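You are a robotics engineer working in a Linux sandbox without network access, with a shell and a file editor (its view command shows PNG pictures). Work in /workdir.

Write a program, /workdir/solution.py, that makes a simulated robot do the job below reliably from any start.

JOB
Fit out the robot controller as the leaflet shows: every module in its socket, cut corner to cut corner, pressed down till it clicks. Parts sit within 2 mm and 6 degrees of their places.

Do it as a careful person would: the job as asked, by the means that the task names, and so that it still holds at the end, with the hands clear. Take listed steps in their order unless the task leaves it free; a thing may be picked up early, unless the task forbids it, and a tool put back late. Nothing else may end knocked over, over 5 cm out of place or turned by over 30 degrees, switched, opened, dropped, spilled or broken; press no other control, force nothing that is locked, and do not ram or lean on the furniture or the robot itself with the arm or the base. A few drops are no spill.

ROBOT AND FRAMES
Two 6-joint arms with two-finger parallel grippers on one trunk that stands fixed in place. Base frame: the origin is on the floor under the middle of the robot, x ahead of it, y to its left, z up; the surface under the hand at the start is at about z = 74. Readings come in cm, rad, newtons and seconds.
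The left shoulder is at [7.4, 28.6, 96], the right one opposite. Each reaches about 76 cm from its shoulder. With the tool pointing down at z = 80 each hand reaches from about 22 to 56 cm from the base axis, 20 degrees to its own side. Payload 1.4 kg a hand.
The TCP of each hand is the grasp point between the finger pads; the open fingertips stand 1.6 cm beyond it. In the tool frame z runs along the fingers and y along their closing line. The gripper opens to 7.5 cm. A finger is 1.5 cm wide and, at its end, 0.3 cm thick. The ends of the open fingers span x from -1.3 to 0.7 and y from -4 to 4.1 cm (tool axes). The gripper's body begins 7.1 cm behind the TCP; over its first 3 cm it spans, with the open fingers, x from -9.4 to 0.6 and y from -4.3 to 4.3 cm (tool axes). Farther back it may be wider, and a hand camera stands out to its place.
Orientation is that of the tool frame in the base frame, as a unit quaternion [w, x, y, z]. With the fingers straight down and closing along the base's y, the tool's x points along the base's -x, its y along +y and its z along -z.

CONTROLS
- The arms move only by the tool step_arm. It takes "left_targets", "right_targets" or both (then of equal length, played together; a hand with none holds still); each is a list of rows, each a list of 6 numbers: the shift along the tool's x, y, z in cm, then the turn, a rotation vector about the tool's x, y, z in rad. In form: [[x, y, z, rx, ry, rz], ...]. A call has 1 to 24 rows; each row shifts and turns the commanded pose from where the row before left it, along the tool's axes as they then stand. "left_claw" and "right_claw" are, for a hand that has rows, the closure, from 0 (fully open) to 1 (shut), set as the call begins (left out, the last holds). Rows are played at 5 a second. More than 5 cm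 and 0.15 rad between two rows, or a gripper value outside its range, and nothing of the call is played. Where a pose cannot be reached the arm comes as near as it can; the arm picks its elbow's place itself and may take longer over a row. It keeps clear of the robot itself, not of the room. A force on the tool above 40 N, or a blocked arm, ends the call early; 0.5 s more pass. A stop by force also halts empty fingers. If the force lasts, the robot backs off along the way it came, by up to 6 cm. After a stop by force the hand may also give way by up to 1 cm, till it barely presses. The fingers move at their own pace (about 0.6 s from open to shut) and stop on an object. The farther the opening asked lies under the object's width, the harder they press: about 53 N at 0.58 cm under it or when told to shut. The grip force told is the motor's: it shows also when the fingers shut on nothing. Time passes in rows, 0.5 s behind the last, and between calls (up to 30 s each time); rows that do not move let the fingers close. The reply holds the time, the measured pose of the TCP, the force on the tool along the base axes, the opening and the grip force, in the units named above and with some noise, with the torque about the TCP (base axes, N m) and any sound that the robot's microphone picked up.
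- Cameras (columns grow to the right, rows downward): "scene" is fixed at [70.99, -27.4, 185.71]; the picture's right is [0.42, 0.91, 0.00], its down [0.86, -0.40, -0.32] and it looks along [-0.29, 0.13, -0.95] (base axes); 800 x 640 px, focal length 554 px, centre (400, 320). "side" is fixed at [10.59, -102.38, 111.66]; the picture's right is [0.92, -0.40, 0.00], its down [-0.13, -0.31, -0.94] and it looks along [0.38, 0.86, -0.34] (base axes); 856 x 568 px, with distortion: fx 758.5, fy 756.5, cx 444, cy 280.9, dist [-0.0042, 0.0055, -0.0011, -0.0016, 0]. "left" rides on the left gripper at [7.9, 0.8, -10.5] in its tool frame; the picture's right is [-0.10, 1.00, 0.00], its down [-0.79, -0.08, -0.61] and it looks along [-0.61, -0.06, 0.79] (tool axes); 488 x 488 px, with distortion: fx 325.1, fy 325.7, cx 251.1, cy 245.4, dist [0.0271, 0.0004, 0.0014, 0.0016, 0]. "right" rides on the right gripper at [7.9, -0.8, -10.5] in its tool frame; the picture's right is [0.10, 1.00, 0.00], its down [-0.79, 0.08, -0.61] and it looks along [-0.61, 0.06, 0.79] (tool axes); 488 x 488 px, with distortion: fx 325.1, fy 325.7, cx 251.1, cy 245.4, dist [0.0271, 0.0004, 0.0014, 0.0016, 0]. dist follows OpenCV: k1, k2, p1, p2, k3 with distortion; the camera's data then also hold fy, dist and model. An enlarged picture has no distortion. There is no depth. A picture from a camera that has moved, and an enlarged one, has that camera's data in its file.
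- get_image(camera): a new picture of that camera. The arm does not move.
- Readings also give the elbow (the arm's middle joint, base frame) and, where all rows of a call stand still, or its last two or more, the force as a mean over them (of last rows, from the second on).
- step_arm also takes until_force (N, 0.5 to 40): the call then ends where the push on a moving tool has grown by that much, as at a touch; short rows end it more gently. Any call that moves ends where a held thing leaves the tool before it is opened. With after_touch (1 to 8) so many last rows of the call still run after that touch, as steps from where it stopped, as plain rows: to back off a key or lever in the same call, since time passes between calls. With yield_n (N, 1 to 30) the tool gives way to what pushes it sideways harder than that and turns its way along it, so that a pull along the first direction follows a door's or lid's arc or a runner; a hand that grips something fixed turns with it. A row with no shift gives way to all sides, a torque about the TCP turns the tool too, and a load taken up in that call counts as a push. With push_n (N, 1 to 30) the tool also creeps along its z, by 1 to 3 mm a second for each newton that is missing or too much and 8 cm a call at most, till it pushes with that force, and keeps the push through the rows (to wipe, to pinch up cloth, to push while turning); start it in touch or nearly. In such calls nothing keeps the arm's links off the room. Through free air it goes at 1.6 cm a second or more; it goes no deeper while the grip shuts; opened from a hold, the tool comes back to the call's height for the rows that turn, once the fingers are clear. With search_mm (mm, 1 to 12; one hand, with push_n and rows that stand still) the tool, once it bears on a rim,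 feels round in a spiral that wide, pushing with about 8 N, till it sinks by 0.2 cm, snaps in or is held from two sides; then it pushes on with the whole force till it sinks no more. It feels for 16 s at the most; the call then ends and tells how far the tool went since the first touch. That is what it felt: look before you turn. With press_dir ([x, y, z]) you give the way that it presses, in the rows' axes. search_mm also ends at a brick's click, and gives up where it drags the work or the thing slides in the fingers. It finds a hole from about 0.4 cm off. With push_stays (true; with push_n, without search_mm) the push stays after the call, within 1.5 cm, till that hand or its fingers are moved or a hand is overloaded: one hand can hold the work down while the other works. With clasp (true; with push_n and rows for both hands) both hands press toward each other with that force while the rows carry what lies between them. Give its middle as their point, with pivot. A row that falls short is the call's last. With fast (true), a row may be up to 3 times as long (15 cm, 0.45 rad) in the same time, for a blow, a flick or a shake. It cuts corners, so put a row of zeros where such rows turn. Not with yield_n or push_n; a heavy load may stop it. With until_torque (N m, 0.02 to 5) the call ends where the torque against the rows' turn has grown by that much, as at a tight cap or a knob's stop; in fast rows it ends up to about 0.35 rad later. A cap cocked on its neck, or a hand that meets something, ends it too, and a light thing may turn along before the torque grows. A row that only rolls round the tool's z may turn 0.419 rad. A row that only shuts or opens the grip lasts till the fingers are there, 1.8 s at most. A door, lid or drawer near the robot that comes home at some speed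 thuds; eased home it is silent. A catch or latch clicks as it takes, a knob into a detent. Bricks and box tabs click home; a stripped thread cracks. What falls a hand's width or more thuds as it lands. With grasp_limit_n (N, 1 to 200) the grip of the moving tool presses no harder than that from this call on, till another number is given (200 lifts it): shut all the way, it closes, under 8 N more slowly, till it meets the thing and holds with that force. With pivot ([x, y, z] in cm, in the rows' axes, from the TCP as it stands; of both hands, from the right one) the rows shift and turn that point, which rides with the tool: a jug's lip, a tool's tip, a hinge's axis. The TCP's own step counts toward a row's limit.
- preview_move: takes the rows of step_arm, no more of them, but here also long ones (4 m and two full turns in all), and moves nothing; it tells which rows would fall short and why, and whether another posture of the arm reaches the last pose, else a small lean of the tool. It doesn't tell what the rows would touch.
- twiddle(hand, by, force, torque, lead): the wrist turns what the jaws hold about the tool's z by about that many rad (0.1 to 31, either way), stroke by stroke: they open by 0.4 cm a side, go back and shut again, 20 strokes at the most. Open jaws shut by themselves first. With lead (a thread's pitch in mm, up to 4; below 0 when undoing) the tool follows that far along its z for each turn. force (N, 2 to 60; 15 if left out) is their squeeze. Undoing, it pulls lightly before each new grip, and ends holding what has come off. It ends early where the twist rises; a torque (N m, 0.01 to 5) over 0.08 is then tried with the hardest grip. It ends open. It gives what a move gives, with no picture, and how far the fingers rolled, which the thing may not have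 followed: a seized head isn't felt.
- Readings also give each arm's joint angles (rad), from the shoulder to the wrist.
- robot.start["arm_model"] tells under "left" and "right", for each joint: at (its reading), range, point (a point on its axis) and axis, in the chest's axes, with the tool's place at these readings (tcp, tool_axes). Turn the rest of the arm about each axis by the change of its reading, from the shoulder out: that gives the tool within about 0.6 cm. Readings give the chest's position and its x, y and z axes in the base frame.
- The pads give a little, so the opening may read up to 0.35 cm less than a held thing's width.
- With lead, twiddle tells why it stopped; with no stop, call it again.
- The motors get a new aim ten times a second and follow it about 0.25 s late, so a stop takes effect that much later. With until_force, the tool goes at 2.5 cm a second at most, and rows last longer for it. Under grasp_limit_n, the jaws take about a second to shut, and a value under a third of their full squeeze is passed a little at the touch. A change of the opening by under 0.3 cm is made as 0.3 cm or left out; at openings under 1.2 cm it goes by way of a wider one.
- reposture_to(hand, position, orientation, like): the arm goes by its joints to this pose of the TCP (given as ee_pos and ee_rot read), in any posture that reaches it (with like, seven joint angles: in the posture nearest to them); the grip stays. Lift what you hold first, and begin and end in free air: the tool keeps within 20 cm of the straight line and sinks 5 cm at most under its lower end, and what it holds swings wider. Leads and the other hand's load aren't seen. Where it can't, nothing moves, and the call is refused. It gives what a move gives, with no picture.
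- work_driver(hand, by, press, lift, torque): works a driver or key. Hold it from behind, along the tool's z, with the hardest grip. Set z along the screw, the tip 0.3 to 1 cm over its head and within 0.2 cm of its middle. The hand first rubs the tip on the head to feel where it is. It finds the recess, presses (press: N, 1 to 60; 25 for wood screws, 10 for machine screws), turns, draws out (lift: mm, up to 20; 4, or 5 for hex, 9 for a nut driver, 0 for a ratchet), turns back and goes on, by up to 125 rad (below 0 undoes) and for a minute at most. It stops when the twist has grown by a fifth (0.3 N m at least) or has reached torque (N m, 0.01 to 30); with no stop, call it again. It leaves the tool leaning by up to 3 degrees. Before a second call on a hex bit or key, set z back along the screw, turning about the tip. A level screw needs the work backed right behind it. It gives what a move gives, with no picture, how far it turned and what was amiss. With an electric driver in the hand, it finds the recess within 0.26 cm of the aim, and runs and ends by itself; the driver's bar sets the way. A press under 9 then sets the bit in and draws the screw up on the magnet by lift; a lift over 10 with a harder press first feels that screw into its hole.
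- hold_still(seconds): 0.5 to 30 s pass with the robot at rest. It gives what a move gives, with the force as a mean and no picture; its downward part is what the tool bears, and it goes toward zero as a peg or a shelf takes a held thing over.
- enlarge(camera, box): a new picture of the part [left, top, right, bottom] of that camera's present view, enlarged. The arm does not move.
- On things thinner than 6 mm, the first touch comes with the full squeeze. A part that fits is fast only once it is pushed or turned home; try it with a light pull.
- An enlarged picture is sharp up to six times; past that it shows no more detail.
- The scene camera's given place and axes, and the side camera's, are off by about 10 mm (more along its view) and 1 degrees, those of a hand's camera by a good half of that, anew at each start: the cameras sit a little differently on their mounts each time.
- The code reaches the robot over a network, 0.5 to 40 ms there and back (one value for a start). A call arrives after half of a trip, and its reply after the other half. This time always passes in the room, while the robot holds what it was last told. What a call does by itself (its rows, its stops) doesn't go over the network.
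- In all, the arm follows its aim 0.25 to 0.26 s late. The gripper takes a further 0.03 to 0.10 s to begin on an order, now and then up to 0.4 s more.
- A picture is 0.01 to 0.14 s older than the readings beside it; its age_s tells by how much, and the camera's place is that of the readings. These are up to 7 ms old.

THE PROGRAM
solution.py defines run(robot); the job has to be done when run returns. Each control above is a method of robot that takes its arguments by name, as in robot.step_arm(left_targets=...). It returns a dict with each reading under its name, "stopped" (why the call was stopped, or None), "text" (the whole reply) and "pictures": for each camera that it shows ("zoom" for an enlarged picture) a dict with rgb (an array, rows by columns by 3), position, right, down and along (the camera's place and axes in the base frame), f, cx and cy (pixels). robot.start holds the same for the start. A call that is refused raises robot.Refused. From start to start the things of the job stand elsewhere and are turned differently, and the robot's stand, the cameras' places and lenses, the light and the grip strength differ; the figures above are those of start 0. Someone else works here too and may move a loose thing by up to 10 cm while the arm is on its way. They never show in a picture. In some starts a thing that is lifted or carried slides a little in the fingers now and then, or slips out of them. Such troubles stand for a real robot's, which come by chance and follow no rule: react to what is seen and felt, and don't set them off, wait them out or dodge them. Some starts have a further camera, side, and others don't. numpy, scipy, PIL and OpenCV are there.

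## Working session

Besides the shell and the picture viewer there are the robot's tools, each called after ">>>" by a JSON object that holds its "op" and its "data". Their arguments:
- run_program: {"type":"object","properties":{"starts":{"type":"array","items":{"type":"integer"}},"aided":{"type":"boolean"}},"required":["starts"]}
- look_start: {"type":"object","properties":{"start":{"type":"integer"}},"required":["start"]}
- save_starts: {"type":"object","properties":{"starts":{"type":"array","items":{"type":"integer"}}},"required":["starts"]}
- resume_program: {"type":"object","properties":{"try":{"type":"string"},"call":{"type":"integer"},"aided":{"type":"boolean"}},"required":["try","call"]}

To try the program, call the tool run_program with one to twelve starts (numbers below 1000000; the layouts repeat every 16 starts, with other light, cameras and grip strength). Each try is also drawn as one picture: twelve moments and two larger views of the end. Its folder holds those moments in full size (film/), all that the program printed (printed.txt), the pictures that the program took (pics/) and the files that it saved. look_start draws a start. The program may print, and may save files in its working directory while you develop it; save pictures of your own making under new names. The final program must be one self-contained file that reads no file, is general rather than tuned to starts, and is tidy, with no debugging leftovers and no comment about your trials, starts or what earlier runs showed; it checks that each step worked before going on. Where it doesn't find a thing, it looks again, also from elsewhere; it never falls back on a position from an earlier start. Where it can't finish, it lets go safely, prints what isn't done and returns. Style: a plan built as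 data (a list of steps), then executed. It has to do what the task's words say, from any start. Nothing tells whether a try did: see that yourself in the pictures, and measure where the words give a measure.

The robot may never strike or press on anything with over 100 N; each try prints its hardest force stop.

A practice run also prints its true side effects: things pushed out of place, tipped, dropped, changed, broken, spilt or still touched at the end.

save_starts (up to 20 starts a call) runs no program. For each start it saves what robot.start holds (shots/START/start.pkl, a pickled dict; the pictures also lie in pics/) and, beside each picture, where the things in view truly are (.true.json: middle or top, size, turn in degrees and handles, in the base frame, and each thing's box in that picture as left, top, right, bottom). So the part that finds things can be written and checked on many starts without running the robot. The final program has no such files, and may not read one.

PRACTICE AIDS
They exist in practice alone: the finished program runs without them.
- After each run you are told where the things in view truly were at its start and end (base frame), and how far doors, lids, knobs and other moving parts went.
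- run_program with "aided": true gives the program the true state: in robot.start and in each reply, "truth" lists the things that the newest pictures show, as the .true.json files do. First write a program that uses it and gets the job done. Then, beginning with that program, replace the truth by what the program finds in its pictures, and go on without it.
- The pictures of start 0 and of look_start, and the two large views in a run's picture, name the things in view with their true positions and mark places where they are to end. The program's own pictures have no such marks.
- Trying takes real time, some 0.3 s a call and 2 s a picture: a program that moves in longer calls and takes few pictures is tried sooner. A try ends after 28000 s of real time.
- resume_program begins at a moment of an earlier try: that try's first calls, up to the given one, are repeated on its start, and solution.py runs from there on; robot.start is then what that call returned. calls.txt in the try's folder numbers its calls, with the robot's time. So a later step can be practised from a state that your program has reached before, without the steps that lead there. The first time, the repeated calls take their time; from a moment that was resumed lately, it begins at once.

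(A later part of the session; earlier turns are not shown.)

```bash
cd /workdir && cat src/80_job.py src/55_hand.py; cat dev/hooks.py
```

```text
# ---------------------------------------------------------------- the job

PLAN = [
    ("survey",),
    *[("calibrate", hand) for hand in HANDS],
    *[("fit", socket) for socket in SOCKETS],
    *[("recheck", socket) for socket in SOCKETS],
]

# Besides a step that goes wrong, a picture or a pose may be too poor to compute with.
SETBACKS = (Trouble, ValueError, cv2.error)


class Job:
    """Carries out the steps of the plan."""

    def __init__(self, robot):
        self.cell = Cell(robot)
        self.planner, self.seeker, self.inspector = Planner(self.cell), Seeker(self.cell), Inspector(self.cell)
        self.handler = Handler(self.cell, self.seeker)

    def survey(self):
        self.cell.survey()

    def calibrate(self, name):
        self.cell.calibrate(self.cell.hands[name])

    def fit(self, socket):
        """Look, choose and act till the socket is filled. A setback is reported, and the work taken up anew."""
        reason, deadlocks = "the moves lead nowhere", 0
        for _ in range(30):
            try:
                if self.advance(socket):
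                    return
            except SETBACKS as setback:
                reason = setback
                print(f"{socket}: {setback}.")
                if isinstance(setback, Deadlock):
                    deadlocks, self.seeker.given_up = deadlocks + 1, []
                if deadlocks == 3:
                    break
        raise Trouble(f"{socket} is not filled, since {reason}")

    def recheck(self, socket):
        """Later work may have pushed a module askew: look at it anew, and set it right if need be."""
        if part := self.cell.occupant(socket):
            part.stance = None
        self.fit(socket)

    def advance(self, socket):
        """Take one action toward filling a socket; tells whether none was left to take."""
        self.unload()
        part = self.cell.occupant(socket)
        if part and part.home and part.stance is None:
            self.inspector.inspect(part)
        self.cell.glance()
        self.seeker.seek()
        action = self.planner.tidying() or self.planner.filling(socket)
        if action is not None:
            self.do(action)
        return action is None

    def do(self, action):
        if isinstance(action, Drag):
            self.handler.drag(action.hand, action.part, action.touch, action.vector)
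        elif isinstance(action, Tamp):
            press = self.handler.straighten if action.part.home else self.handler.tamp
            press(action.hand, action.part, action.touch, action.point)
        else:
            self.handler.pick(action.hand, action.part, action.grasp)
            if action.socket:
                self.handler.insert(action.hand, action.socket)
            else:
                self.handler.place(action.hand, action.place)

    def unload(self):
        """Set down whatever a hand still holds, to be looked at anew."""
        for hand in self.cell.hands.values():
            if hand.load:
                hand.play([hand.aim] * 3)
                if hand.opening < width_in(*hand.load) - 0.6:
                    hand.load = None
                else:
                    self.cell.parts.remove(self.handler.place(hand, self.planner.unloading(hand)))

    def withdraw(self):
        """Leave both hands empty and clear of the work, as far as that can be done."""
        steps = [self.unload] * 3 + [functools.partial(step, hand) for step in (self.handler.lower, self.cell.rest) * 2
                                     for hand in self.cell.hands.values()]
        for step in steps:
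            with contextlib.suppress(*SETBACKS):
                step()


def run(robot):
    job = Job(robot)
    try:
        for step, *arguments in PLAN:
            getattr(job, step)(*arguments)
    except SETBACKS as setback:
        print(f"Stopped: {setback}.")
    job.withdraw()
    done = [part.socket for part in job.cell.parts if part.upright]
    undone = ", ".join(socket for socket in SOCKETS if socket not in done)
    print(f"Not clicked home and upright: {undone}." if undone else "Every module has clicked and sits upright.")

# ---------------------------------------------------------------- driving one arm


class Trouble(Exception):
    """A step did not go as planned."""


class Deadlock(Trouble):
    """As things are seen to lie, no action leads on."""


class Hand:
    """One arm with its gripper and camera.

    aim is the commanded pose and read the pose that the motors report; tool is where the fingers truly are.
    trail is how far each joint last stayed behind its aim in free air. clicked is set when a click is heard.
    shunned lists the poses of the tool in which something went wrong.
    """

    def __init__(self, robot, name):
        self.robot, self.name, self.kinematics = robot, name, Kinematics(name)
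        self.take(robot.start)
        self.aim = self.read
        self.lens = View(robot.start["pictures"][name])
        self.told_mount = self.mount = inv(self.read) @ self.lens.pose
        self.load, self.trail, self.clicked, self.shunned = None, np.zeros(6), False, []

    def take(self, reply):
        w, x, y, z = reply[self.name + "_ee_rot"]
        self.read = frame(Rotation.from_quat((x, y, z, w)).as_matrix(), reply[self.name + "_ee_pos"])
        self.opening = reply[self.name + "_opening"]

    @property
    def joints(self):
        return inverse(self.name, self.read)

    @property
    def tool(self):
        return self.kinematics.tool(self.joints)

    def reading_at(self, pose):
        return forward(self.name, self.kinematics.joints(pose, STRAIGHTEST))

    def failure(self, text, pose=None):
        """Shun a pose, or the present one; gives the trouble to raise."""
        self.shunned.append(self.tool if pose is None else pose)
        return Trouble(text)

    def dislike(self, tools):
        """A cost for poses of the tool that are like a shunned one."""
        cost = np.zeros(tools.shape[:-2])
        for pose in self.shunned:
            near = np.linalg.norm((tools[..., :3, 3] - pose[:3, 3]) * (1, 1, 0.25), axis=-1) < 3
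            cost += 2.0 * (near & (np.sum(tools[..., :3, :3] * pose[:3, :3], (-1, -2)) > 2.92))
        return cost

    def play(self, aims, gape=None):
        """Command a row for each of up to 24 poses; tells why the arm stopped short, if it did."""
        order = {self.name + "_targets": [six_of(inv(a) @ b).tolist() for a, b in zip([self.aim] + list(aims), aims)]}
        if gape is not None:
            order[self.name + "_claw"] = 1 - min(gape, WIDEST) / WIDEST
        try:
            reply = self.robot.step_arm(**order)
        except self.robot.Refused as refusal:
            raise Trouble(f"a move of the {self.name} arm is refused: {refusal}") from refusal
        self.take(reply)
        lines = reply["text"].splitlines()
        self.clicked |= any(line.startswith("heard") and ("snap" in line or "click" in line) for line in lines)
        stop = reply["stopped"] or next((line for line in lines if "out of reach" in line), None)
        self.aim = self.read if stop else aims[-1]
        return stop

    def follow(self, aims, paces, gape=None):
        """Go through closely spaced poses, at so many cm a row, with a gentle start and end."""
        aims = [self.aim] + list(aims)
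        lengths = [max(far / pace, turn / (2.0 * pace), 1e-6)
                   for (far, turn), pace in zip(map(apart, aims, aims[1:]), np.broadcast_to(paces, len(aims) - 1))]
        passed = np.concatenate([[0], np.cumsum(lengths)])
        calls = math.ceil(passed[-1] / 20)
        for call in range(calls):
            length = passed[-1] / calls
            speeds = np.array([0.5] + [1.0] * math.ceil(length - 1.3) + [0.55, 0.25] if length > 1 else [1.0])
            places = np.interp((call + np.cumsum(speeds) / speeds.sum()) * length, passed, np.arange(len(aims)))
            before = np.minimum(places.astype(int), len(aims) - 2)
            stop = self.play([between(aims[i], aims[i + 1], place - i) for i, place in zip(before, places)], gape)
            if stop and "left the tool" in stop:
                raise Trouble(f"a module has slipped out of the {self.name} hand")
            if stop:
                raise self.failure(f"the {self.name} arm was stopped on its way", aims[-1])

    def grip(self, gape):
        self.play([self.aim] * 2, gape)

    def outline(self, gape):
        points = [finger_points(gape), body_points(gape)]
        return np.vstack(points + ([apply(self.load[1], self.load[0].skin)] if self.load else []))

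    def travel(self, goal, relief, gape=None):
        """Go to a pose by a way that clears everything."""
        aimed = inverse(self.name, self.aim)
        start = self.kinematics.tool(aimed - self.bearing(aimed))
        found = find_way(self.kinematics, relief, start, goal, self.outline(max(self.opening, gape or 0)))
        if found is None:
            raise self.failure(f"the {self.name} arm finds no free way", goal)
        way, in_open = found
        aims = self.kinematics.allowed(way + self.bearing(way))
        aims[:, 2] = np.maximum(aims[:, 2], FOREARM_RISE + 5 * DEG)
        self.follow(forward(self.name, aims), np.where(in_open, 3.8, 2.0), gape)
        self.arrive(way[-1])

    def arrive(self, joints):
        """Make sure that the arm has come near these readings, in free air."""
        wanted, aim = forward(self.name, joints), self.aim
        for mend in (lambda: self.play([self.aim] * 2), lambda: self.aim_anew(aim), lambda: self.play([self.aim] * 4)):
            far, turn = apart(self.read, wanted)
            if (far < 0.8 and turn < 2) or far > 6 or turn > 15:
                break
            mend()
        far, turn = apart(self.read, wanted)
        if far > 1.5 or turn > 3.5:
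            self.aim_anew(self.read)
            raise self.failure(f"the {self.name} arm does not get to its place", self.kinematics.tool(joints))

    def aim_anew(self, pose):
        """Command a near pose outright, since after a stop the aim is known only roughly."""
        x, y, z, w = Rotation.from_matrix(pose[:3, :3]).as_quat().tolist()
        try:
            self.take(self.robot.reposture_to(hand=self.name, position=pose[:3, 3].tolist(), orientation=[w, x, y, z],
                                              like=np.insert(inverse(self.name, pose), 2, 0).tolist()))
        except self.robot.Refused:
            return
        self.aim = pose

    def slide(self, vector, pace=1.0, gape=None):
        """Shift the tool truly by a vector, keeping what the aim is ahead of the reading."""
        tool = self.kinematics.tool(inverse(self.name, self.aim))
        parts = np.linspace(0, 1, int(np.linalg.norm(vector)) + 2)[1:, None]
        self.follow(self.reading_at(shift(parts * vector) @ tool), pace, gape)

    def lag(self):
        """How far the tool stays above its aim."""
        return self.read[2, 3] - self.aim[2, 3]

    def sink(self, goal, within=1.0, point=(0, 0, TIP), step=0.35):
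        """Go down to a pose in short steps, steering a point of the tool by the readings to within so many cm.

        Where the tool bears on something, it eases off and ends early. Gives how far it stays above the pose.
        """
        wanted, point, stalls = self.reading_at(goal), np.array([*point, 1]), 0
        free = self.lag()
        for _ in range(40):
            miss = ((wanted - self.read) @ point)[:3]
            across, level = np.linalg.norm(miss[:2]), miss[2] > -0.1
            steady = across < within * (1 + 0.2 * stalls) and apart(wanted, self.read)[1] < 0.8 + 0.2 * stalls
            borne = self.lag() > free + 1.4 or np.linalg.norm((self.aim - self.read)[:2, 3]) > 2
            if borne:
                self.follow([forward(self.name, self.joints + self.bearing(self.joints))], 1.0)
            if borne or (level and steady):
                break
            stalls += level
            down = np.clip(miss[2], -step if across < 0.3 else -step / 3, 0)
            mend = between(self.read, shift(-miss[2] * EZ) @ wanted, 0.9 if across > 0.2 else 0.7) @ inv(self.read)
            self.follow([shift(down * EZ) @ mend @ self.aim], 1.0)
            free = min(free, self.lag())
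        self.trail = inverse(self.name, self.aim) - self.joints
        return -miss[2]

    def touch_down(self, most, step=0.3):
        """Go on down till the tool bears on something, and ease off; tells whether it met anything."""
        free = self.lag()
        for _ in range(math.ceil(most / step)):
            self.slide(-step * EZ)
            free = min(free, self.lag())
            if self.lag() > free + 0.55:
                self.slide((self.lag() - free - 0.15) * EZ)
                return True
        return False

    def straining(self, joints, point, force):
        """The aim's lead in each of the soft joints with which a point of the tool pushes with a force."""
        links = link_frames(self.name, joints)
        axes, origins = joint_screws(self.name, links)
        lead = np.cross(axes, ((links[-1] @ (*point, 1))[..., None, :3] - origins) / 100) @ force / JOINT_STIFFNESS
        return lead * min(1.0, 0.56 / max(np.abs(lead).max(), 1e-9))

    def bearing(self, joints):
        """The lead that bears the load's weight."""
        return self.straining(joints, self.load[1][:3, 3], self.load[0].weight * EZ) if self.load else 0.0

    def softness(self, pose, point):
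        """How far (cm) the aim has to lead for each newton of a downward push."""
        joints = self.kinematics.joints(pose, STRAIGHTEST)
        lead = self.straining(joints, point, -EZ)
        return max(apart(forward(self.name, joints), forward(self.name, joints + lead))[0], 34 * np.abs(lead).max())

    def push(self, point, stages):
        """In one call go through stages: poses of the tool, each with the force with which a point of it pushes."""
        goals = [inverse(self.name, self.aim)]
        for pose, force in stages:
            joints = self.kinematics.joints(pose, STRAIGHTEST)
            goal = joints + self.trail + self.straining(joints, point, force)
            goal[2] = max(goal[2], FOREARM_RISE + 5 * DEG)
            goals.append(np.clip(goal, JOINT_LOW + DEG, JOINT_HIGH - DEG))
        ends = forward(self.name, np.array(goals))
        lengths = np.array([max(far, turn / 1.7, 0.01) for far, turn in map(apart, ends, ends[1:])])
        choices = np.ceil(lengths / np.arange(1.5, 4.7, 0.1)[:, None])
        counts = next((counts for counts in choices if counts.sum() < 24), None)
        if counts is None:
            raise self.failure(f"the {self.name} arm cannot push so far")
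        way = [np.linspace(a, b, int(count) + 1)[1:] for a, b, count in zip(goals, goals[1:], counts)]
        return self.play(list(forward(self.name, np.vstack(way + goals[-1:]))))

    def picture(self, box=None):
        """A view from the hand's camera, posed as well as the arm is known."""
        if box is None:
            picture = self.robot.get_image(camera=self.name)["pictures"][self.name]
        else:
            picture = self.robot.enlarge(camera=self.name, box=box)["pictures"]["zoom"]
        self.read = camera_pose(picture) @ inv(self.told_mount)
        return self.pose_view(View(picture))

    def close_up(self, point, half):
        return self.picture(zoom_box(self.pose_view(self.lens), point, half))

    def pose_view(self, view, tool=None):
        tool = self.tool if tool is None else tool
        view.pose, view.blockers = tool @ self.mount, gripper_blockers(tool, self.opening)
        return view

    def learn(self, board, fit):
        """The board, which stands at board, was seen at fit.pose: correct the arm's model."""
        carry = adjoint(inv(self.tool) @ fit.pose)
        self.kinematics.learn(self.joints, board @ inv(fit.pose) @ self.tool, carry @ fit.spread @ carry.T)


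def tool_pose(place, bearing=0.0, tilt=0.0, lean=0.0, roll=0.0):
    """The tool tilted outward along a bearing, then leant and rolled; degrees."""
    turn = rot(bearing * DEG * EZ) @ rot(-tilt * DEG * EY) @ rot(lean * DEG * EX) @ rot(roll * DEG * EZ)
    return frame(turn @ DOWN, place)
import pickle,time,sys,os,traceback,functools,io
from PIL import Image
np.set_printoptions(precision=2,suppress=True,linewidth=200)
LOG=open('log.txt','w');STATE={'clock':0,'n':0}
def log(*a): print(f"[{STATE['n']} {STATE['clock']:.0f}]",*a,file=LOG,flush=True)
class Tap:
    def __init__(s,r): s.r=r;s.start=r.start;s.Refused=r.Refused;s.f=open('rec.pkl','wb')
    def __getattr__(s,name):
        def call(**kw):
            r=getattr(s.r,name)(**kw);STATE['n']+=1;STATE['clock']=r.get('clock',STATE['clock']);STATE['last']=r
            e={k:v for k,v in r.items() if k!='pictures'}
            e['pictures']={c:{k:v for k,v in p.items() if k!='rgb'} for c,p in r.get('pictures',{}).items()}
            pickle.dump((name,kw,e),s.f);s.f.flush()
            if r.get('truth') and kw.get('camera')=='scene' and name=='get_image': STATE['truth']=r['truth'] if isinstance(r['truth'],list) else r['truth'].get('things',[])
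            if r.get('stopped'): log('STOPPED',r['stopped'])
            for line in r['text'].split('\n'):
                if not line.startswith(('left','right','clock','chest','taken','truth')) and 'times; it has an f' not in line and not line.startswith(('stops so far','stopped in')): log('TEXT',line[:300])
            return r
        return call
def draw(view,items,name,scale=1):
    im=cv2.resize(view.rgb,None,fx=scale,fy=scale,interpolation=cv2.INTER_CUBIC).copy()
    for (model,pose),col in zip(items,itertools.cycle([(255,0,255),(0,255,255),(255,128,0)])):
        m=model.marks(apply(inv(pose),view.pose[:3,3]),view.f);m=m[view.open_to(apply(pose,m.points))]
        for u,v in view.project(apply(pose,m.points)): cv2.circle(im,(int(((u+.5)*scale-.5)*8),int(((v+.5)*scale-.5)*8)),9,col,-1,cv2.LINE_AA,3)
    os.makedirs('dbg',exist_ok=True);Image.fromarray(im).save(f"dbg/{STATE['n']:04d}_{name}.jpg",quality=88)
G=globals()
def after(owner,name):
    def deco(f):
        if (name not in owner) if isinstance(owner,dict) else not hasattr(owner,name): return
        old=owner[name] if isinstance(owner,dict) else getattr(owner,name)
        @functools.wraps(old)
        def new(*a,**k):
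            t=time.process_time();r=old(*a,**k);STATE['dt']=time.process_time()-t;f(r,*a,**k);return r
        if isinstance(owner,dict): owner[name]=new
        else: setattr(owner,name,new)
    return deco
def before(owner,name):
    def deco(f):
        if not hasattr(owner,name): return
        old=getattr(owner,name)
        @functools.wraps(old)
        def new(*a,**k):
            f(*a,**k);return old(*a,**k)
        setattr(owner,name,new)
    return deco
exec(open('/workdir/dev/state.py').read())
def keep(name,*a):
    os.makedirs('cases',exist_ok=True);dump_state(a,f"cases/{STATE['n']:04d}_{name}.pkl")
def checkpoint(obj):
    os.makedirs('state',exist_ok=True);dump_state(obj,f"state/{STATE['n']}.pkl")
def restore(run,n,robot):
    STATE['n']=n;return load_state(f'/workdir/runs/{run}/state/{n}.pkl',robot)
@after(G,'find_board')
def _(r,views,guesses,*a):
    if len(guesses)<5: log('  board',round(r.support,2),r.count,six_of(inv(guesses[0])@r.pose)*(1,1,1,57,57,57));draw(views[0],[(BOARD,r.pose)],'board',1.5);keep('board',views,guesses,*a)
@after(G,'find_fingers')
def _(r,*a): log('  fingers',round(r.support,2),six_of(r.pose))
@after(G,'find_near')
def _(r,view,kind,pose,reach,*a):
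    log('  near',kind.name,round(r.support,2),r.count,brief(r.pose),'off',r.pose[:3,3]-pose[:3,3],round(apart(pose,r.pose)[1],1),f"{STATE['dt']:.1f}s");draw(view,[(kind,r.pose)],'near');keep('near',view,kind,pose,reach,*a)
@after(G,'find_held')
def _(r,view,tool,kind,held,reach,*a,**k):
    h=inv(tool)@r.pose
    log('  held',kind.name,round(r.support,2),r.count,'off',h[:3,3]-held[:3,3],rotvec(h[:3,:3]@held[:3,:3].T)/DEG,'y',round(h[1,3],2),f"{STATE['dt']:.1f}s");draw(view,[(kind,r.pose)],'held');keep('held',view,tool,kind,held,reach,*a)
@after(Cell,'survey')
def _(r,c,*a):
    log('survey missing',[k.name for k in c.missing()],'board',brief(c.board),'leaflet',brief(c.leaflet))
    for p in c.loose(): log('   ',p.kind.name,brief(p.pose))
    draw(c.overview,[(LEAFLET,c.leaflet)]+[(p.kind,p.pose) for p in c.parts],'survey',1.5)
@after(Cell,'calibrate')
def _(r,c,h): log('calibrated',h.name,len(h.kinematics.sightings),h.kinematics.errors[:3],h.kinematics.errors[12:18]/DEG,h.kinematics.errors[18:]/DEG)
@after(Hand,'sink')
def _(r,h,goal,within=1,point=(0,0,TIP),*a,**k): log('  sink',apply(h.tool,np.array(point))-apply(goal,np.array(point)),round(apart(h.tool,goal)[1],1),'lag',round(h.lag(),2))
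@after(Hand,'touch_down')
def _(r,h,*a): log('  touch',r,'F',h.force,'lag',round(h.lag(),2),'z',round(apply(h.tool@h.load[1],h.load[0].body.corners)[:,2].min(),2) if h.load else '')
@after(Handler,'press')
def _(r,*a): log('  PRESS',r)
@after(Hand,'grip')
def _(r,h,g): log('  grip',round(g,2),h.opening,'F',h.force,'lag',round(h.lag(),2))
def gdesc(g): return 'xyz'[np.argmax(np.abs(g[:3,1]))]+'%.0f'%(math.acos(np.clip(-g[2,2],-1,1))/DEG)
def say(a):
    if a is None: log('PLAN none')
    elif isinstance(a,Tamp): log('PLAN straighten' if a.part.home else 'PLAN tamp',a.hand.name,a.point,'slant %.0f'%(math.acos(min(1,-a.touch[2,2]))/DEG),a.part.socket)
    elif isinstance(a,Drag): log('PLAN drag',a.hand.name,a.part.kind.name,brief(a.part.pose),a.vector)
    else: log('PLAN',a.hand.name,a.part.kind.name,brief(a.part.pose),gdesc(a.grasp),'->',a.socket or brief(a.place),'q',a.hand.kinematics.joints(a.part.pose@a.grasp)/DEG)
@before(Job,'do')
def _(j,a): say(a);checkpoint(j)
_advance=Job.advance
def advance(j,s):
    try: return _advance(j,s)
    except Exception as t:
        log('TROUBLE',t)
        if not isinstance(t,Trouble): log('Error',traceback.format_exc()[-900:])
        checkpoint(j);raise
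Job.advance=advance
@after(Hand,'push')
def _(r,h,point,stages): log('  push',stages[0][1],'off',apply(h.tool,point)-apply(stages[-1][0],point),'F',h.force)
@after(Hand,'aim_anew')
def _(r,h,p): log('  ANEW',np.array(apart(h.read,p)))
def truth_near(c,kind,pose):
    ts=[t for t in STATE.get('truth',[]) if t.get('name')==kind.name and 'centre' in t]
    if not ts: return ''
    off=c.robot_place[:3,3];t=min(ts,key=lambda t:np.linalg.norm(np.array(t['centre'])+off-pose[:3,3]))
    return f"truth {np.array(t['centre'])+off} tilt {t.get('tilt')} {t.get('foot_top_z')}"
_glance=Cell.glance
def glance(c):
    was=list(c.parts);_glance(c)
    for p in was:
        if not p.socket:
            bare=c.bareness(p.kind,p.pose)
            if bare>p.bare+.2: log('  glance','GONE' if p not in c.parts else 'kept',p.kind.name,brief(p.pose),round(bare,2),round(p.bare,2))
Cell.glance=glance
@after(G,'shows_way_round')
def _(r,view,kind,pose):
    if not r: log('  DOUBT',kind.name,brief(pose))
@before(Seeker,'comb')
def _(s,view,table,closer,least):
    log('COMB',[k.name for k in s.cell.missing()],view.pose[:3,3]);draw(view,[(p.kind,p.pose) for p in s.cell.parts],'comb',1.5);keep('comb',s.cell,view,table)
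@after(G,'recognise_tumbled')
def _(r,view,table,kind,point,reach):
    log('  tumbled',kind.name,point,np.array([a for a,_ in r[:4]]),brief(r[0][1]) if r else '',f"{STATE['dt']:.1f}s");draw(view,[(kind,p) for _,p in r[:1]],'tumbled');keep('tumbled',view,table,kind,point,reach)
@after(G,'identify')
def _(r,views,kind,guesses):
    log('  identify',kind.name,len(views),len(guesses),round(r.support,2),brief(r.pose),f"{STATE['dt']:.1f}s");keep('identify',views,kind,guesses)
    for i,v in enumerate(views): draw(v,[(kind,r.pose)],f'identify{i}')
@after(Seeker,'part_at')
def _(r,s,kind,pose): log('FOUND',kind.name,brief(r.pose),r.socket,truth_near(s.cell,kind,pose))
@after(Cell,'spot_board')
def _(r,c,slack): log('  spot_board',None if r is None else six_of(inv(c.board)@r)*(1,1,1,57,57,57) if c.board is not None else brief(r))
_run=run
def run(robot):
    try: _run(Tap(robot))
    except Exception: traceback.print_exc(file=LOG);print(traceback.format_exc()[-600:])
def resume(name,n,robot,first=None,steps=99):
    j=restore(name,n,Tap(robot));Job.__init__=lambda s,r:s.__dict__.update(j.__dict__)
    done=[p.socket for p in j.cell.parts if p.home]
    PLAN[:]=[s for s in PLAN if s[0] not in('survey','calibrate') and (s[0]!='fit' or s[1] not in done)][:steps]
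    try:
        if first: first(j)
        _run(robot)
    except Exception: traceback.print_exc(file=LOG);print(traceback.format_exc()[-600:])
def truth_in(kind,seat,c):
    t=STATE['last'].get('truth') or []
    ts=[x for x in (t if isinstance(t,list) else t.get('things',[])) if x.get('name')==kind.name and 'centre' in x]
    if not ts: return None
    return min(ts,key=lambda x:np.linalg.norm(np.array(x['centre'])+c.robot_place[:3,3]-seat[:3,3]))
@before(Inspector,'inspect')
def _(s,part): STATE['cell']=s.cell;STATE['socket']=part.socket
@after(G,'find_seated')
def _(r,view,kind,seat):
    d=six_of(inv(seat)@r.pose);t=truth_in(kind,seat,STATE['cell']);sight=apply(inv(seat),view.pose[:3,3])
    log('  SEATED',STATE['socket'],round(r.support,2),r.count,d[:3],d[3:]/DEG,'off %.2f'%np.linalg.norm(kind.leaning(d[3:]*(1,1,0))[:3,3]),'eye',sight.round(0),t and (t['centre'],t['tilt'],t['foot_top_z']))
    draw(view,[(kind,r.pose)],'seated');keep('seated',view,kind,seat,STATE['socket'],t)
```

>>> {"op": "run_program", "data": {"starts": [137,140,132,135,139,141], "aided": true}}

```text
start 137: the program ran to its end; ended at 185 s after 112 calls; force stops 0; side effects: none; picture: runs/029_start137/film.png
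truly, at the start (base frame, cm): power supply middle [66.5, 45.3, 76.0], turned -29.0 degrees; processor module middle [34.7, -33.4, 75.0], turned -9.0 degrees; large amplifier middle [61.9, 30.2, 75.3], turned -32.0 degrees; small amplifier middle [59.6, -32.8, 75.0], turned -85.0 degrees; large amplifier middle [48.3, 55.5, 75.3], turned 113.0 degrees; small amplifier middle [49.2, -33.3, 75.0], turned -78.0 degrees; large amplifier middle [33.4, 36.0, 75.3], turned -79.0 degrees; small amplifier middle [31.3, -17.9, 75.0], turned -23.0 degrees; safety relay middle [45.9, 42.1, 75.1], turned 42.0 degrees; fuse carrier middle [45.5, 33.4, 74.7], turned -84.0 degrees; safety relay middle [55.2, 43.9, 75.1], turned 2.0 degrees; fuse carrier middle [31.4, 9.4, 74.7], turned 0.0 degrees; backup battery middle [44.6, -22.5, 75.2], turned -164.0 degrees; green terminal block middle [33.6, -4.4, 74.9], turned -90.0 degrees; red terminal block middle [69.0, -38.4, 74.9], turned 135.0 degrees; grey terminal block middle [46.9, -47.1, 74.9], turned 7.0 degrees
truly, at the end (base frame, cm): power supply middle [66.5, 45.3, 76.0], turned -29.0 degrees; processor module middle [34.7, -33.4, 75.0], turned -9.0 degrees; large amplifier middle [61.9, 30.2, 75.3], turned -32.0 degrees; small amplifier middle [59.6, -32.8, 75.0], turned -85.0 degrees; large amplifier middle [48.3, 55.5, 75.3], turned 113.0 degrees; small amplifier middle [49.2, -33.3, 75.0], turned -78.0 degrees; large amplifier middle [33.4, 36.0, 75.3], turned -79.0 degrees; small amplifier middle [31.3, -17.9, 75.0], turned -23.0 degrees; safety relay middle [45.9, 42.1, 75.1], turned 42.0 degrees; fuse carrier middle [45.5, 33.4, 74.7], turned -84.0 degrees; safety relay middle [55.2, 43.9, 75.1], turned 2.0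 degrees; fuse carrier middle [31.4, 9.4, 74.7], turned 0.0 degrees; backup battery middle [44.6, -22.5, 75.2], turned -164.0 degrees; green terminal block middle [33.6, -4.4, 74.9], turned -90.0 degrees; red terminal block middle [69.0, -38.4, 74.9], turned 135.0 degrees; grey terminal block middle [46.9, -47.1, 74.9], turned 7.0 degrees
olution.py", line 1303, in routes
    return Routes(grasps, self.hands, self.filled(part) if later else relief, direct,
                  *self.spots(clear_of), settled(part.kind, part.pose)[:3, :3])
  File "solution.py", line 1179, in __init__
    faces += [present] * all(face[2] @ present[2] < 0.9 for face in faces)
                         ~~~^^^^^^^^^^^^^^^^^^^^^^^^^^^^^^^^^^^^^^^^^^^^^^
  File "solution.py", line 1179, in <genexpr>
    faces += [present] * all(face[2] @ present[2] < 0.9 for face in faces)
                             ~~~~^^^
TypeError: 'float' object is not subscriptable

start 140: the program ran to its end; ended at 180 s after 112 calls; force stops 0; side effects: none; picture: runs/029_start140/film.png
truly, at the start (base frame, cm): power supply middle [46.5, 52.6, 76.0], turned -71.0 degrees; processor module middle [55.3, -23.1, 75.0], turned 35.0 degrees; large amplifier middle [33.4, 9.0, 75.3], turned 58.0 degrees; small amplifier middle [36.7, -2.1, 75.0], turned -6.0 degrees; large amplifier middle [61.5, 35.6, 75.3], turned -154.0 degrees; small amplifier middle [37.9, -20.7, 75.0], turned 28.0 degrees; large amplifier middle [57.2, 49.3, 75.3], turned 168.0 degrees; small amplifier middle [76.5, -32.1, 75.0], turned 56.0 degrees; safety relay middle [65.5, 51.8, 75.1], turned -135.0 degrees; fuse carrier middle [52.7, 30.6, 74.7], turned 29.0 degrees; safety relay middle [26.4, 33.7, 75.1],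 turned -54.0 degrees; fuse carrier middle [44.5, 28.6, 74.7], turned -151.0 degrees; backup battery middle [47.7, -48.1, 75.2], turned 50.0 degrees; green terminal block middle [54.9, -36.3, 74.9], turned -102.0 degrees; red terminal block middle [59.3, -31.6, 74.9], turned 170.0 degrees; grey terminal block middle [41.7, -30.1, 74.9], turned -119.0 degrees
truly, at the end (base frame, cm): power supply middle [46.5, 52.6, 76.0], turned -71.0 degrees; processor module middle [55.3, -23.1, 75.0], turned 35.0 degrees; large amplifier middle [33.4, 9.0, 75.3], turned 58.0 degrees; small amplifier middle [36.7, -2.1, 75.0], turned -6.0 degrees; large amplifier middle [61.5, 35.6, 75.3], turned -154.0 degrees; small amplifier middle [37.9, -20.7, 75.0], turned 28.0 degrees; large amplifier middle [57.2, 49.3, 75.3], turned 168.0 degrees; small amplifier middle [76.5, -32.1, 75.0], turned 56.0 degrees; safety relay middle [65.5, 51.8, 75.1], turned -135.0 degrees; fuse carrier middle [52.7, 30.6, 74.7], turned 29.0 degrees; safety relay middle [26.4, 33.7, 75.1], turned -54.0 degrees; fuse carrier middle [44.5, 28.6, 74.7], turned -151.0 degrees; backup battery middle [47.7, -48.1, 75.2], turned 50.0 degrees; green terminal block middle [54.9, -36.3, 74.9], turned -102.0 degrees; red terminal block middle [59.3, -31.6, 74.9], turned 170.0 degrees; grey terminal block middle [41.7, -30.1, 74.9], turned -119.0 degrees
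olution.py", line 1303, in routes
    return Routes(grasps, self.hands, self.filled(part) if later else relief, direct,
                  *self.spots(clear_of), settled(part.kind, part.pose)[:3, :3])
  File "solution.py", line 1179, in __init__
    faces += [present] * all(face[2] @ present[2] < 0.9 for face in faces)
                         ~~~^^^^^^^^^^^^^^^^^^^^^^^^^^^^^^^^^^^^^^^^^^^^^^
  File "solution.py", line 1179, in <genexpr>
    faces += [present] * all(face[2] @ present[2] < 0.9 for face in faces)
                             ~~~~^^^
TypeError: 'float' object is not subscriptable

start 132: the program ran to its end; ended at 184 s after 111 calls; force stops 0; side effects: none; picture: runs/029_start132/film.png
truly, at the start (base frame, cm): power supply middle [42.1, 29.4, 76.0], turned 146.0 degrees; processor module middle [50.3, -26.2, 75.0], turned -44.0 degrees; large amplifier middle [56.0, 26.8, 77.5], turned -83.0 degrees; small amplifier middle [52.9, -36.2, 75.0], turned 64.0 degrees; large amplifier middle [51.3, 34.8, 75.3], turned 6.0 degrees; small amplifier middle [36.5, -23.1, 75.0], turned 106.0 degrees; large amplifier middle [64.5, 35.8, 75.3], turned -10.0 degrees; small amplifier middle [30.6, -37.4, 75.0], turned -64.0 degrees; safety relay middle [61.1, 58.2, 75.1], turned 77.0 degrees; fuse carrier middle [23.1, 34.2, 74.7], turned 72.0 degrees; safety relay middle [32.0, 36.3, 75.1], turned -156.0 degrees; fuse carrier middle [31.2, 11.6, 74.7], turned 167.0 degrees; backup battery middle [64.3, -31.5, 75.2], turned -111.0 degrees; green terminal block middle [53.8, -44.0, 74.9], turned -108.0 degrees; red terminal block middle [38.8, -10.3, 74.9], turned -135.0 degrees; grey terminal block middle [74.8, -37.3, 74.9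], turned -9.0 degrees
truly, at the end (base frame, cm): power supply middle [42.1, 29.4, 76.0], turned 146.0 degrees; processor module middle [50.3, -26.2, 75.0], turned -44.0 degrees; large amplifier middle [56.0, 26.8, 77.5], turned -83.0 degrees; small amplifier middle [52.9, -36.2, 75.0], turned 64.0 degrees; large amplifier middle [51.3, 34.8, 75.3], turned 6.0 degrees; small amplifier middle [36.5, -23.1, 75.0], turned 106.0 degrees; large amplifier middle [64.5, 35.8, 75.3], turned -10.0 degrees; small amplifier middle [30.6, -37.4, 75.0], turned -64.0 degrees; safety relay middle [61.1, 58.2, 75.1], turned 77.0 degrees; fuse carrier middle [23.1, 34.2, 74.7], turned 72.0 degrees; safety relay middle [32.0, 36.3, 75.1], turned -156.0 degrees; fuse carrier middle [31.2, 11.6, 74.7], turned 167.0 degrees; backup battery middle [64.3, -31.5, 75.2], turned -111.0 degrees; green terminal block middle [53.8, -44.0, 74.9], turned -108.0 degrees; red terminal block middle [38.8, -10.3, 74.9], turned -135.0 degrees; grey terminal block middle [74.8, -37.3, 74.9], turned -9.0 degrees
olution.py", line 1303, in routes
    return Routes(grasps, self.hands, self.filled(part) if later else relief, direct,
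                  *self.spots(clear_of), settled(part.kind, part.pose)[:3, :3])
  File "solution.py", line 1179, in __init__
    faces += [present] * all(face[2] @ present[2] < 0.9 for face in faces)
                         ~~~^^^^^^^^^^^^^^^^^^^^^^^^^^^^^^^^^^^^^^^^^^^^^^
  File "solution.py", line 1179, in <genexpr>
    faces += [present] * all(face[2] @ present[2] < 0.9 for face in faces)
                             ~~~~^^^
TypeError: 'float' object is not subscriptable

start 135: the program ran to its end; ended at 182 s after 110 calls; force stops 0; side effects: none; picture: runs/029_start135/film.png
truly, at the start (base frame, cm): power supply middle [47.4, 52.4, 76.0], turned 32.0 degrees; processor module middle [44.4, -53.4, 75.0], turned 24.0 degrees; large amplifier middle [61.2, 20.3, 75.3], turned -127.0 degrees; small amplifier middle [29.6, -45.3, 75.0], turned 9.0 degrees; large amplifier middle [47.0, 22.0, 75.3], turned -34.0 degrees; small amplifier middle [55.3, -48.1, 75.0], turned -141.0 degrees; large amplifier middle [65.2, 37.0, 75.3], turned -159.0 degrees; small amplifier middle [68.3, -39.0, 75.0], turned -117.0 degrees; safety relay middle [29.2, 9.2, 75.1], turned 71.0 degrees; fuse carrier middle [53.0, 29.7, 74.7], turned -98.0 degrees; safety relay middle [34.1, 38.7, 75.1], turned -96.0 degrees; fuse carrier middle [38.2, 22.1, 74.7], turned 157.0 degrees; backup battery middle [32.6, -7.5, 75.2], turned 22.0 degrees; green terminal block middle [32.9, -31.8, 74.9], turned 88.0 degrees; red terminal block middle [42.7, -29.3, 74.9], turned 172.0 degrees; grey terminal block middle [32.6, -21.0, 74.9], turned 34.0 degrees
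truly, at the end (base frame, cm): power supply middle [47.4, 52.4, 76.0], turned 32.0 degrees; processor module middle [44.4, -53.4, 75.0], turned 24.0 degrees; large amplifier middle [61.2, 20.3, 75.3], turned -127.0 degrees; small amplifier middle [29.6, -45.3, 75.0], turned 9.0 degrees; large amplifier middle [47.0, 22.0, 75.3], turned -34.0 degrees; small amplifier middle [55.3, -48.1, 75.0], turned -141.0 degrees; large amplifier middle [65.2, 37.0, 75.3], turned -159.0 degrees; small amplifier middle [68.3, -39.0, 75.0], turned -117.0 degrees; safety relay middle [29.2, 9.2, 75.1], turned 71.0 degrees; fuse carrier middle [53.0, 29.7, 74.7], turned -98.0 degrees; safety relay middle [34.1, 38.7, 75.1], turned -96.0 degrees; fuse carrier middle [38.2, 22.1, 74.7], turned 157.0 degrees; backup battery middle [32.6, -7.5, 75.2], turned 22.0 degrees; green terminal block middle [32.9, -31.8, 74.9], turned 88.0 degrees; red terminal block middle [42.7, -29.3, 74.9], turned 172.0 degrees; grey terminal block middle [32.6, -21.0, 74.9], turned 34.0 degrees
olution.py", line 1303, in routes
    return Routes(grasps, self.hands, self.filled(part) if later else relief, direct,
                  *self.spots(clear_of), settled(part.kind, part.pose)[:3, :3])
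  File "solution.py", line 1179, in __init__
    faces += [present] * all(face[2] @ present[2] < 0.9 for face in faces)
                         ~~~^^^^^^^^^^^^^^^^^^^^^^^^^^^^^^^^^^^^^^^^^^^^^^
  File "solution.py", line 1179, in <genexpr>
    faces += [present] * all(face[2] @ present[2] < 0.9 for face in faces)
                             ~~~~^^^
TypeError: 'float' object is not subscriptable

start 139: the program ran to its end; ended at 187 s after 114 calls; force stops 0; side effects: none; picture: runs/029_start139/film.png
truly, at the start (base frame, cm): power supply middle [51.8, 27.3, 76.0], turned -138.0 degrees; processor module middle [65.4, -32.9, 75.0], turned -7.0 degrees; large amplifier middle [44.0, 43.5, 75.3], turned -65.0 degrees; small amplifier middle [37.9, 1.8, 75.0], turned 122.0 degrees; large amplifier middle [76.6, 35.2, 75.3], turned -126.0 degrees; small amplifier middle [49.5, -27.7, 75.0], turned -90.0 degrees; large amplifier middle [70.1, 52.8, 75.3], turned -83.0 degrees; small amplifier middle [34.4, -9.8, 75.0], turned -81.0 degrees; safety relay middle [71.7, 22.1, 75.1], turned -67.0 degrees; fuse carrier middle [57.2, 37.9, 74.7], turned 148.0 degrees; safety relay middle [40.1, 19.8, 75.1], turned -2.0 degrees; fuse carrier middle [64.4, 26.3, 74.7], turned -113.0 degrees; backup battery middle [57.0, -34.1, 75.2], turned 166.0 degrees; green terminal block middle [40.7, -32.2, 74.9], turned 58.0 degrees; red terminal block middle [60.6, -47.0, 74.9], turned -82.0 degrees; grey terminal block middle [36.8, -50.4, 74.9], turned 115.0 degrees
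truly, at the end (base frame, cm): power supply middle [51.8, 27.3, 76.0], turned -138.0 degrees; processor module middle [65.4, -32.9, 75.0], turned -7.0 degrees; large amplifier middle [44.0, 43.5, 75.3], turned -65.0 degrees; small amplifier middle [37.9, 1.8, 75.0], turned 122.0 degrees; large amplifier middle [76.6, 35.2, 75.3], turned -126.0 degrees; small amplifier middle [49.5, -27.7, 75.0], turned -90.0 degrees; large amplifier middle [70.1, 52.8, 75.3], turned -83.0 degrees; small amplifier middle [34.4, -9.8, 75.0], turned -81.0 degrees; safety relay middle [71.7, 22.1, 75.1], turned -67.0 degrees; fuse carrier middle [57.2, 37.9, 74.7], turned 148.0 degrees; safety relay middle [40.1, 19.8, 75.1], turned -2.0 degrees; fuse carrier middle [64.4, 26.3, 74.7], turned -113.0 degrees; backup battery middle [57.0, -34.1, 75.2], turned 166.0 degrees; green terminal block middle [40.7, -32.2, 74.9], turned 58.0 degrees; red terminal block middle [60.6, -47.0, 74.9], turned -82.0 degrees; grey terminal block middle [36.8, -50.4, 74.9], turned 115.0 degrees
olution.py", line 1303, in routes
    return Routes(grasps, self.hands, self.filled(part) if later else relief, direct,
                  *self.spots(clear_of), settled(part.kind, part.pose)[:3, :3])
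  File "solution.py", line 1179, in __init__
    faces += [present] * all(face[2] @ present[2] < 0.9 for face in faces)
                         ~~~^^^^^^^^^^^^^^^^^^^^^^^^^^^^^^^^^^^^^^^^^^^^^^
  File "solution.py", line 1179, in <genexpr>
    faces += [present] * all(face[2] @ present[2] < 0.9 for face in faces)
                             ~~~~^^^
TypeError: 'float' object is not subscriptable

start 141: the program ran to its end; ended at 182 s after 111 calls; force stops 0; side effects: none; picture: runs/029_start141/film.png
truly, at the start (base frame, cm): power supply middle [71.4, 33.9, 76.0], turned 108.0 degrees; processor module middle [54.6, -56.4, 75.0], turned 129.0 degrees; large amplifier middle [33.4, -16.0, 75.3], turned 92.0 degrees; small amplifier middle [33.2, -45.0, 75.0], turned -120.0 degrees; large amplifier middle [26.3, 20.3, 75.3], turned 107.0 degrees; small amplifier middle [31.8, -27.8, 75.0], turned 62.0 degrees; large amplifier middle [51.7, 23.5, 75.3], turned 49.0 degrees; small amplifier middle [31.2, -56.2, 75.0], turned -34.0 degrees; safety relay middle [39.2, 23.2, 75.1], turned 139.0 degrees; fuse carrier middle [52.3, 35.4, 74.7], turned -48.0 degrees; safety relay middle [64.9, 46.0, 75.1], turned -92.0 degrees; fuse carrier middle [58.5, 14.3, 74.7], turned -79.0 degrees; backup battery middle [59.6, -35.3, 75.2], turned -139.0 degrees; green terminal block middle [48.9, -35.6, 74.9], turned 32.0 degrees; red terminal block middle [58.2, -46.2, 74.9], turned -65.0 degrees; grey terminal block middle [44.3, -60.0, 74.9], turned 133.0 degrees
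truly, at the end (base frame, cm): power supply middle [71.4, 33.9, 76.0], turned 108.0 degrees; processor module middle [54.6, -56.4, 75.0], turned 129.0 degrees; large amplifier middle [33.4, -16.0, 75.3], turned 92.0 degrees; small amplifier middle [33.2, -45.0, 75.0], turned -120.0 degrees; large amplifier middle [26.3, 20.3, 75.3], turned 107.0 degrees; small amplifier middle [31.8, -27.8, 75.0], turned 62.0 degrees; large amplifier middle [51.7, 23.5, 75.3], turned 49.0 degrees; small amplifier middle [31.2, -56.2, 75.0], turned -34.0 degrees; safety relay middle [39.2, 23.2, 75.1], turned 139.0 degrees; fuse carrier middle [52.3, 35.4, 74.7], turned -48.0 degrees; safety relay middle [64.9, 46.0, 75.1], turned -92.0 degrees; fuse carrier middle [58.5, 14.3, 74.7], turned -79.0 degrees; backup battery middle [59.6, -35.3, 75.2], turned -139.0 degrees; green terminal block middle [48.9, -35.6, 74.9], turned 32.0 degrees; red terminal block middle [58.2, -46.2, 74.9], turned -65.0 degrees; grey terminal block middle [44.3, -60.0, 74.9], turned 133.0 degrees
olution.py", line 1303, in routes
    return Routes(grasps, self.hands, self.filled(part) if later else relief, direct,
                  *self.spots(clear_of), settled(part.kind, part.pose)[:3, :3])
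  File "solution.py", line 1179, in __init__
    faces += [present] * all(face[2] @ present[2] < 0.9 for face in faces)
                         ~~~^^^^^^^^^^^^^^^^^^^^^^^^^^^^^^^^^^^^^^^^^^^^^^
  File "solution.py", line 1179, in <genexpr>
    faces += [present] * all(face[2] @ present[2] < 0.9 for face in faces)
                             ~~~~^^^
TypeError: 'float' object is not subscriptable
```

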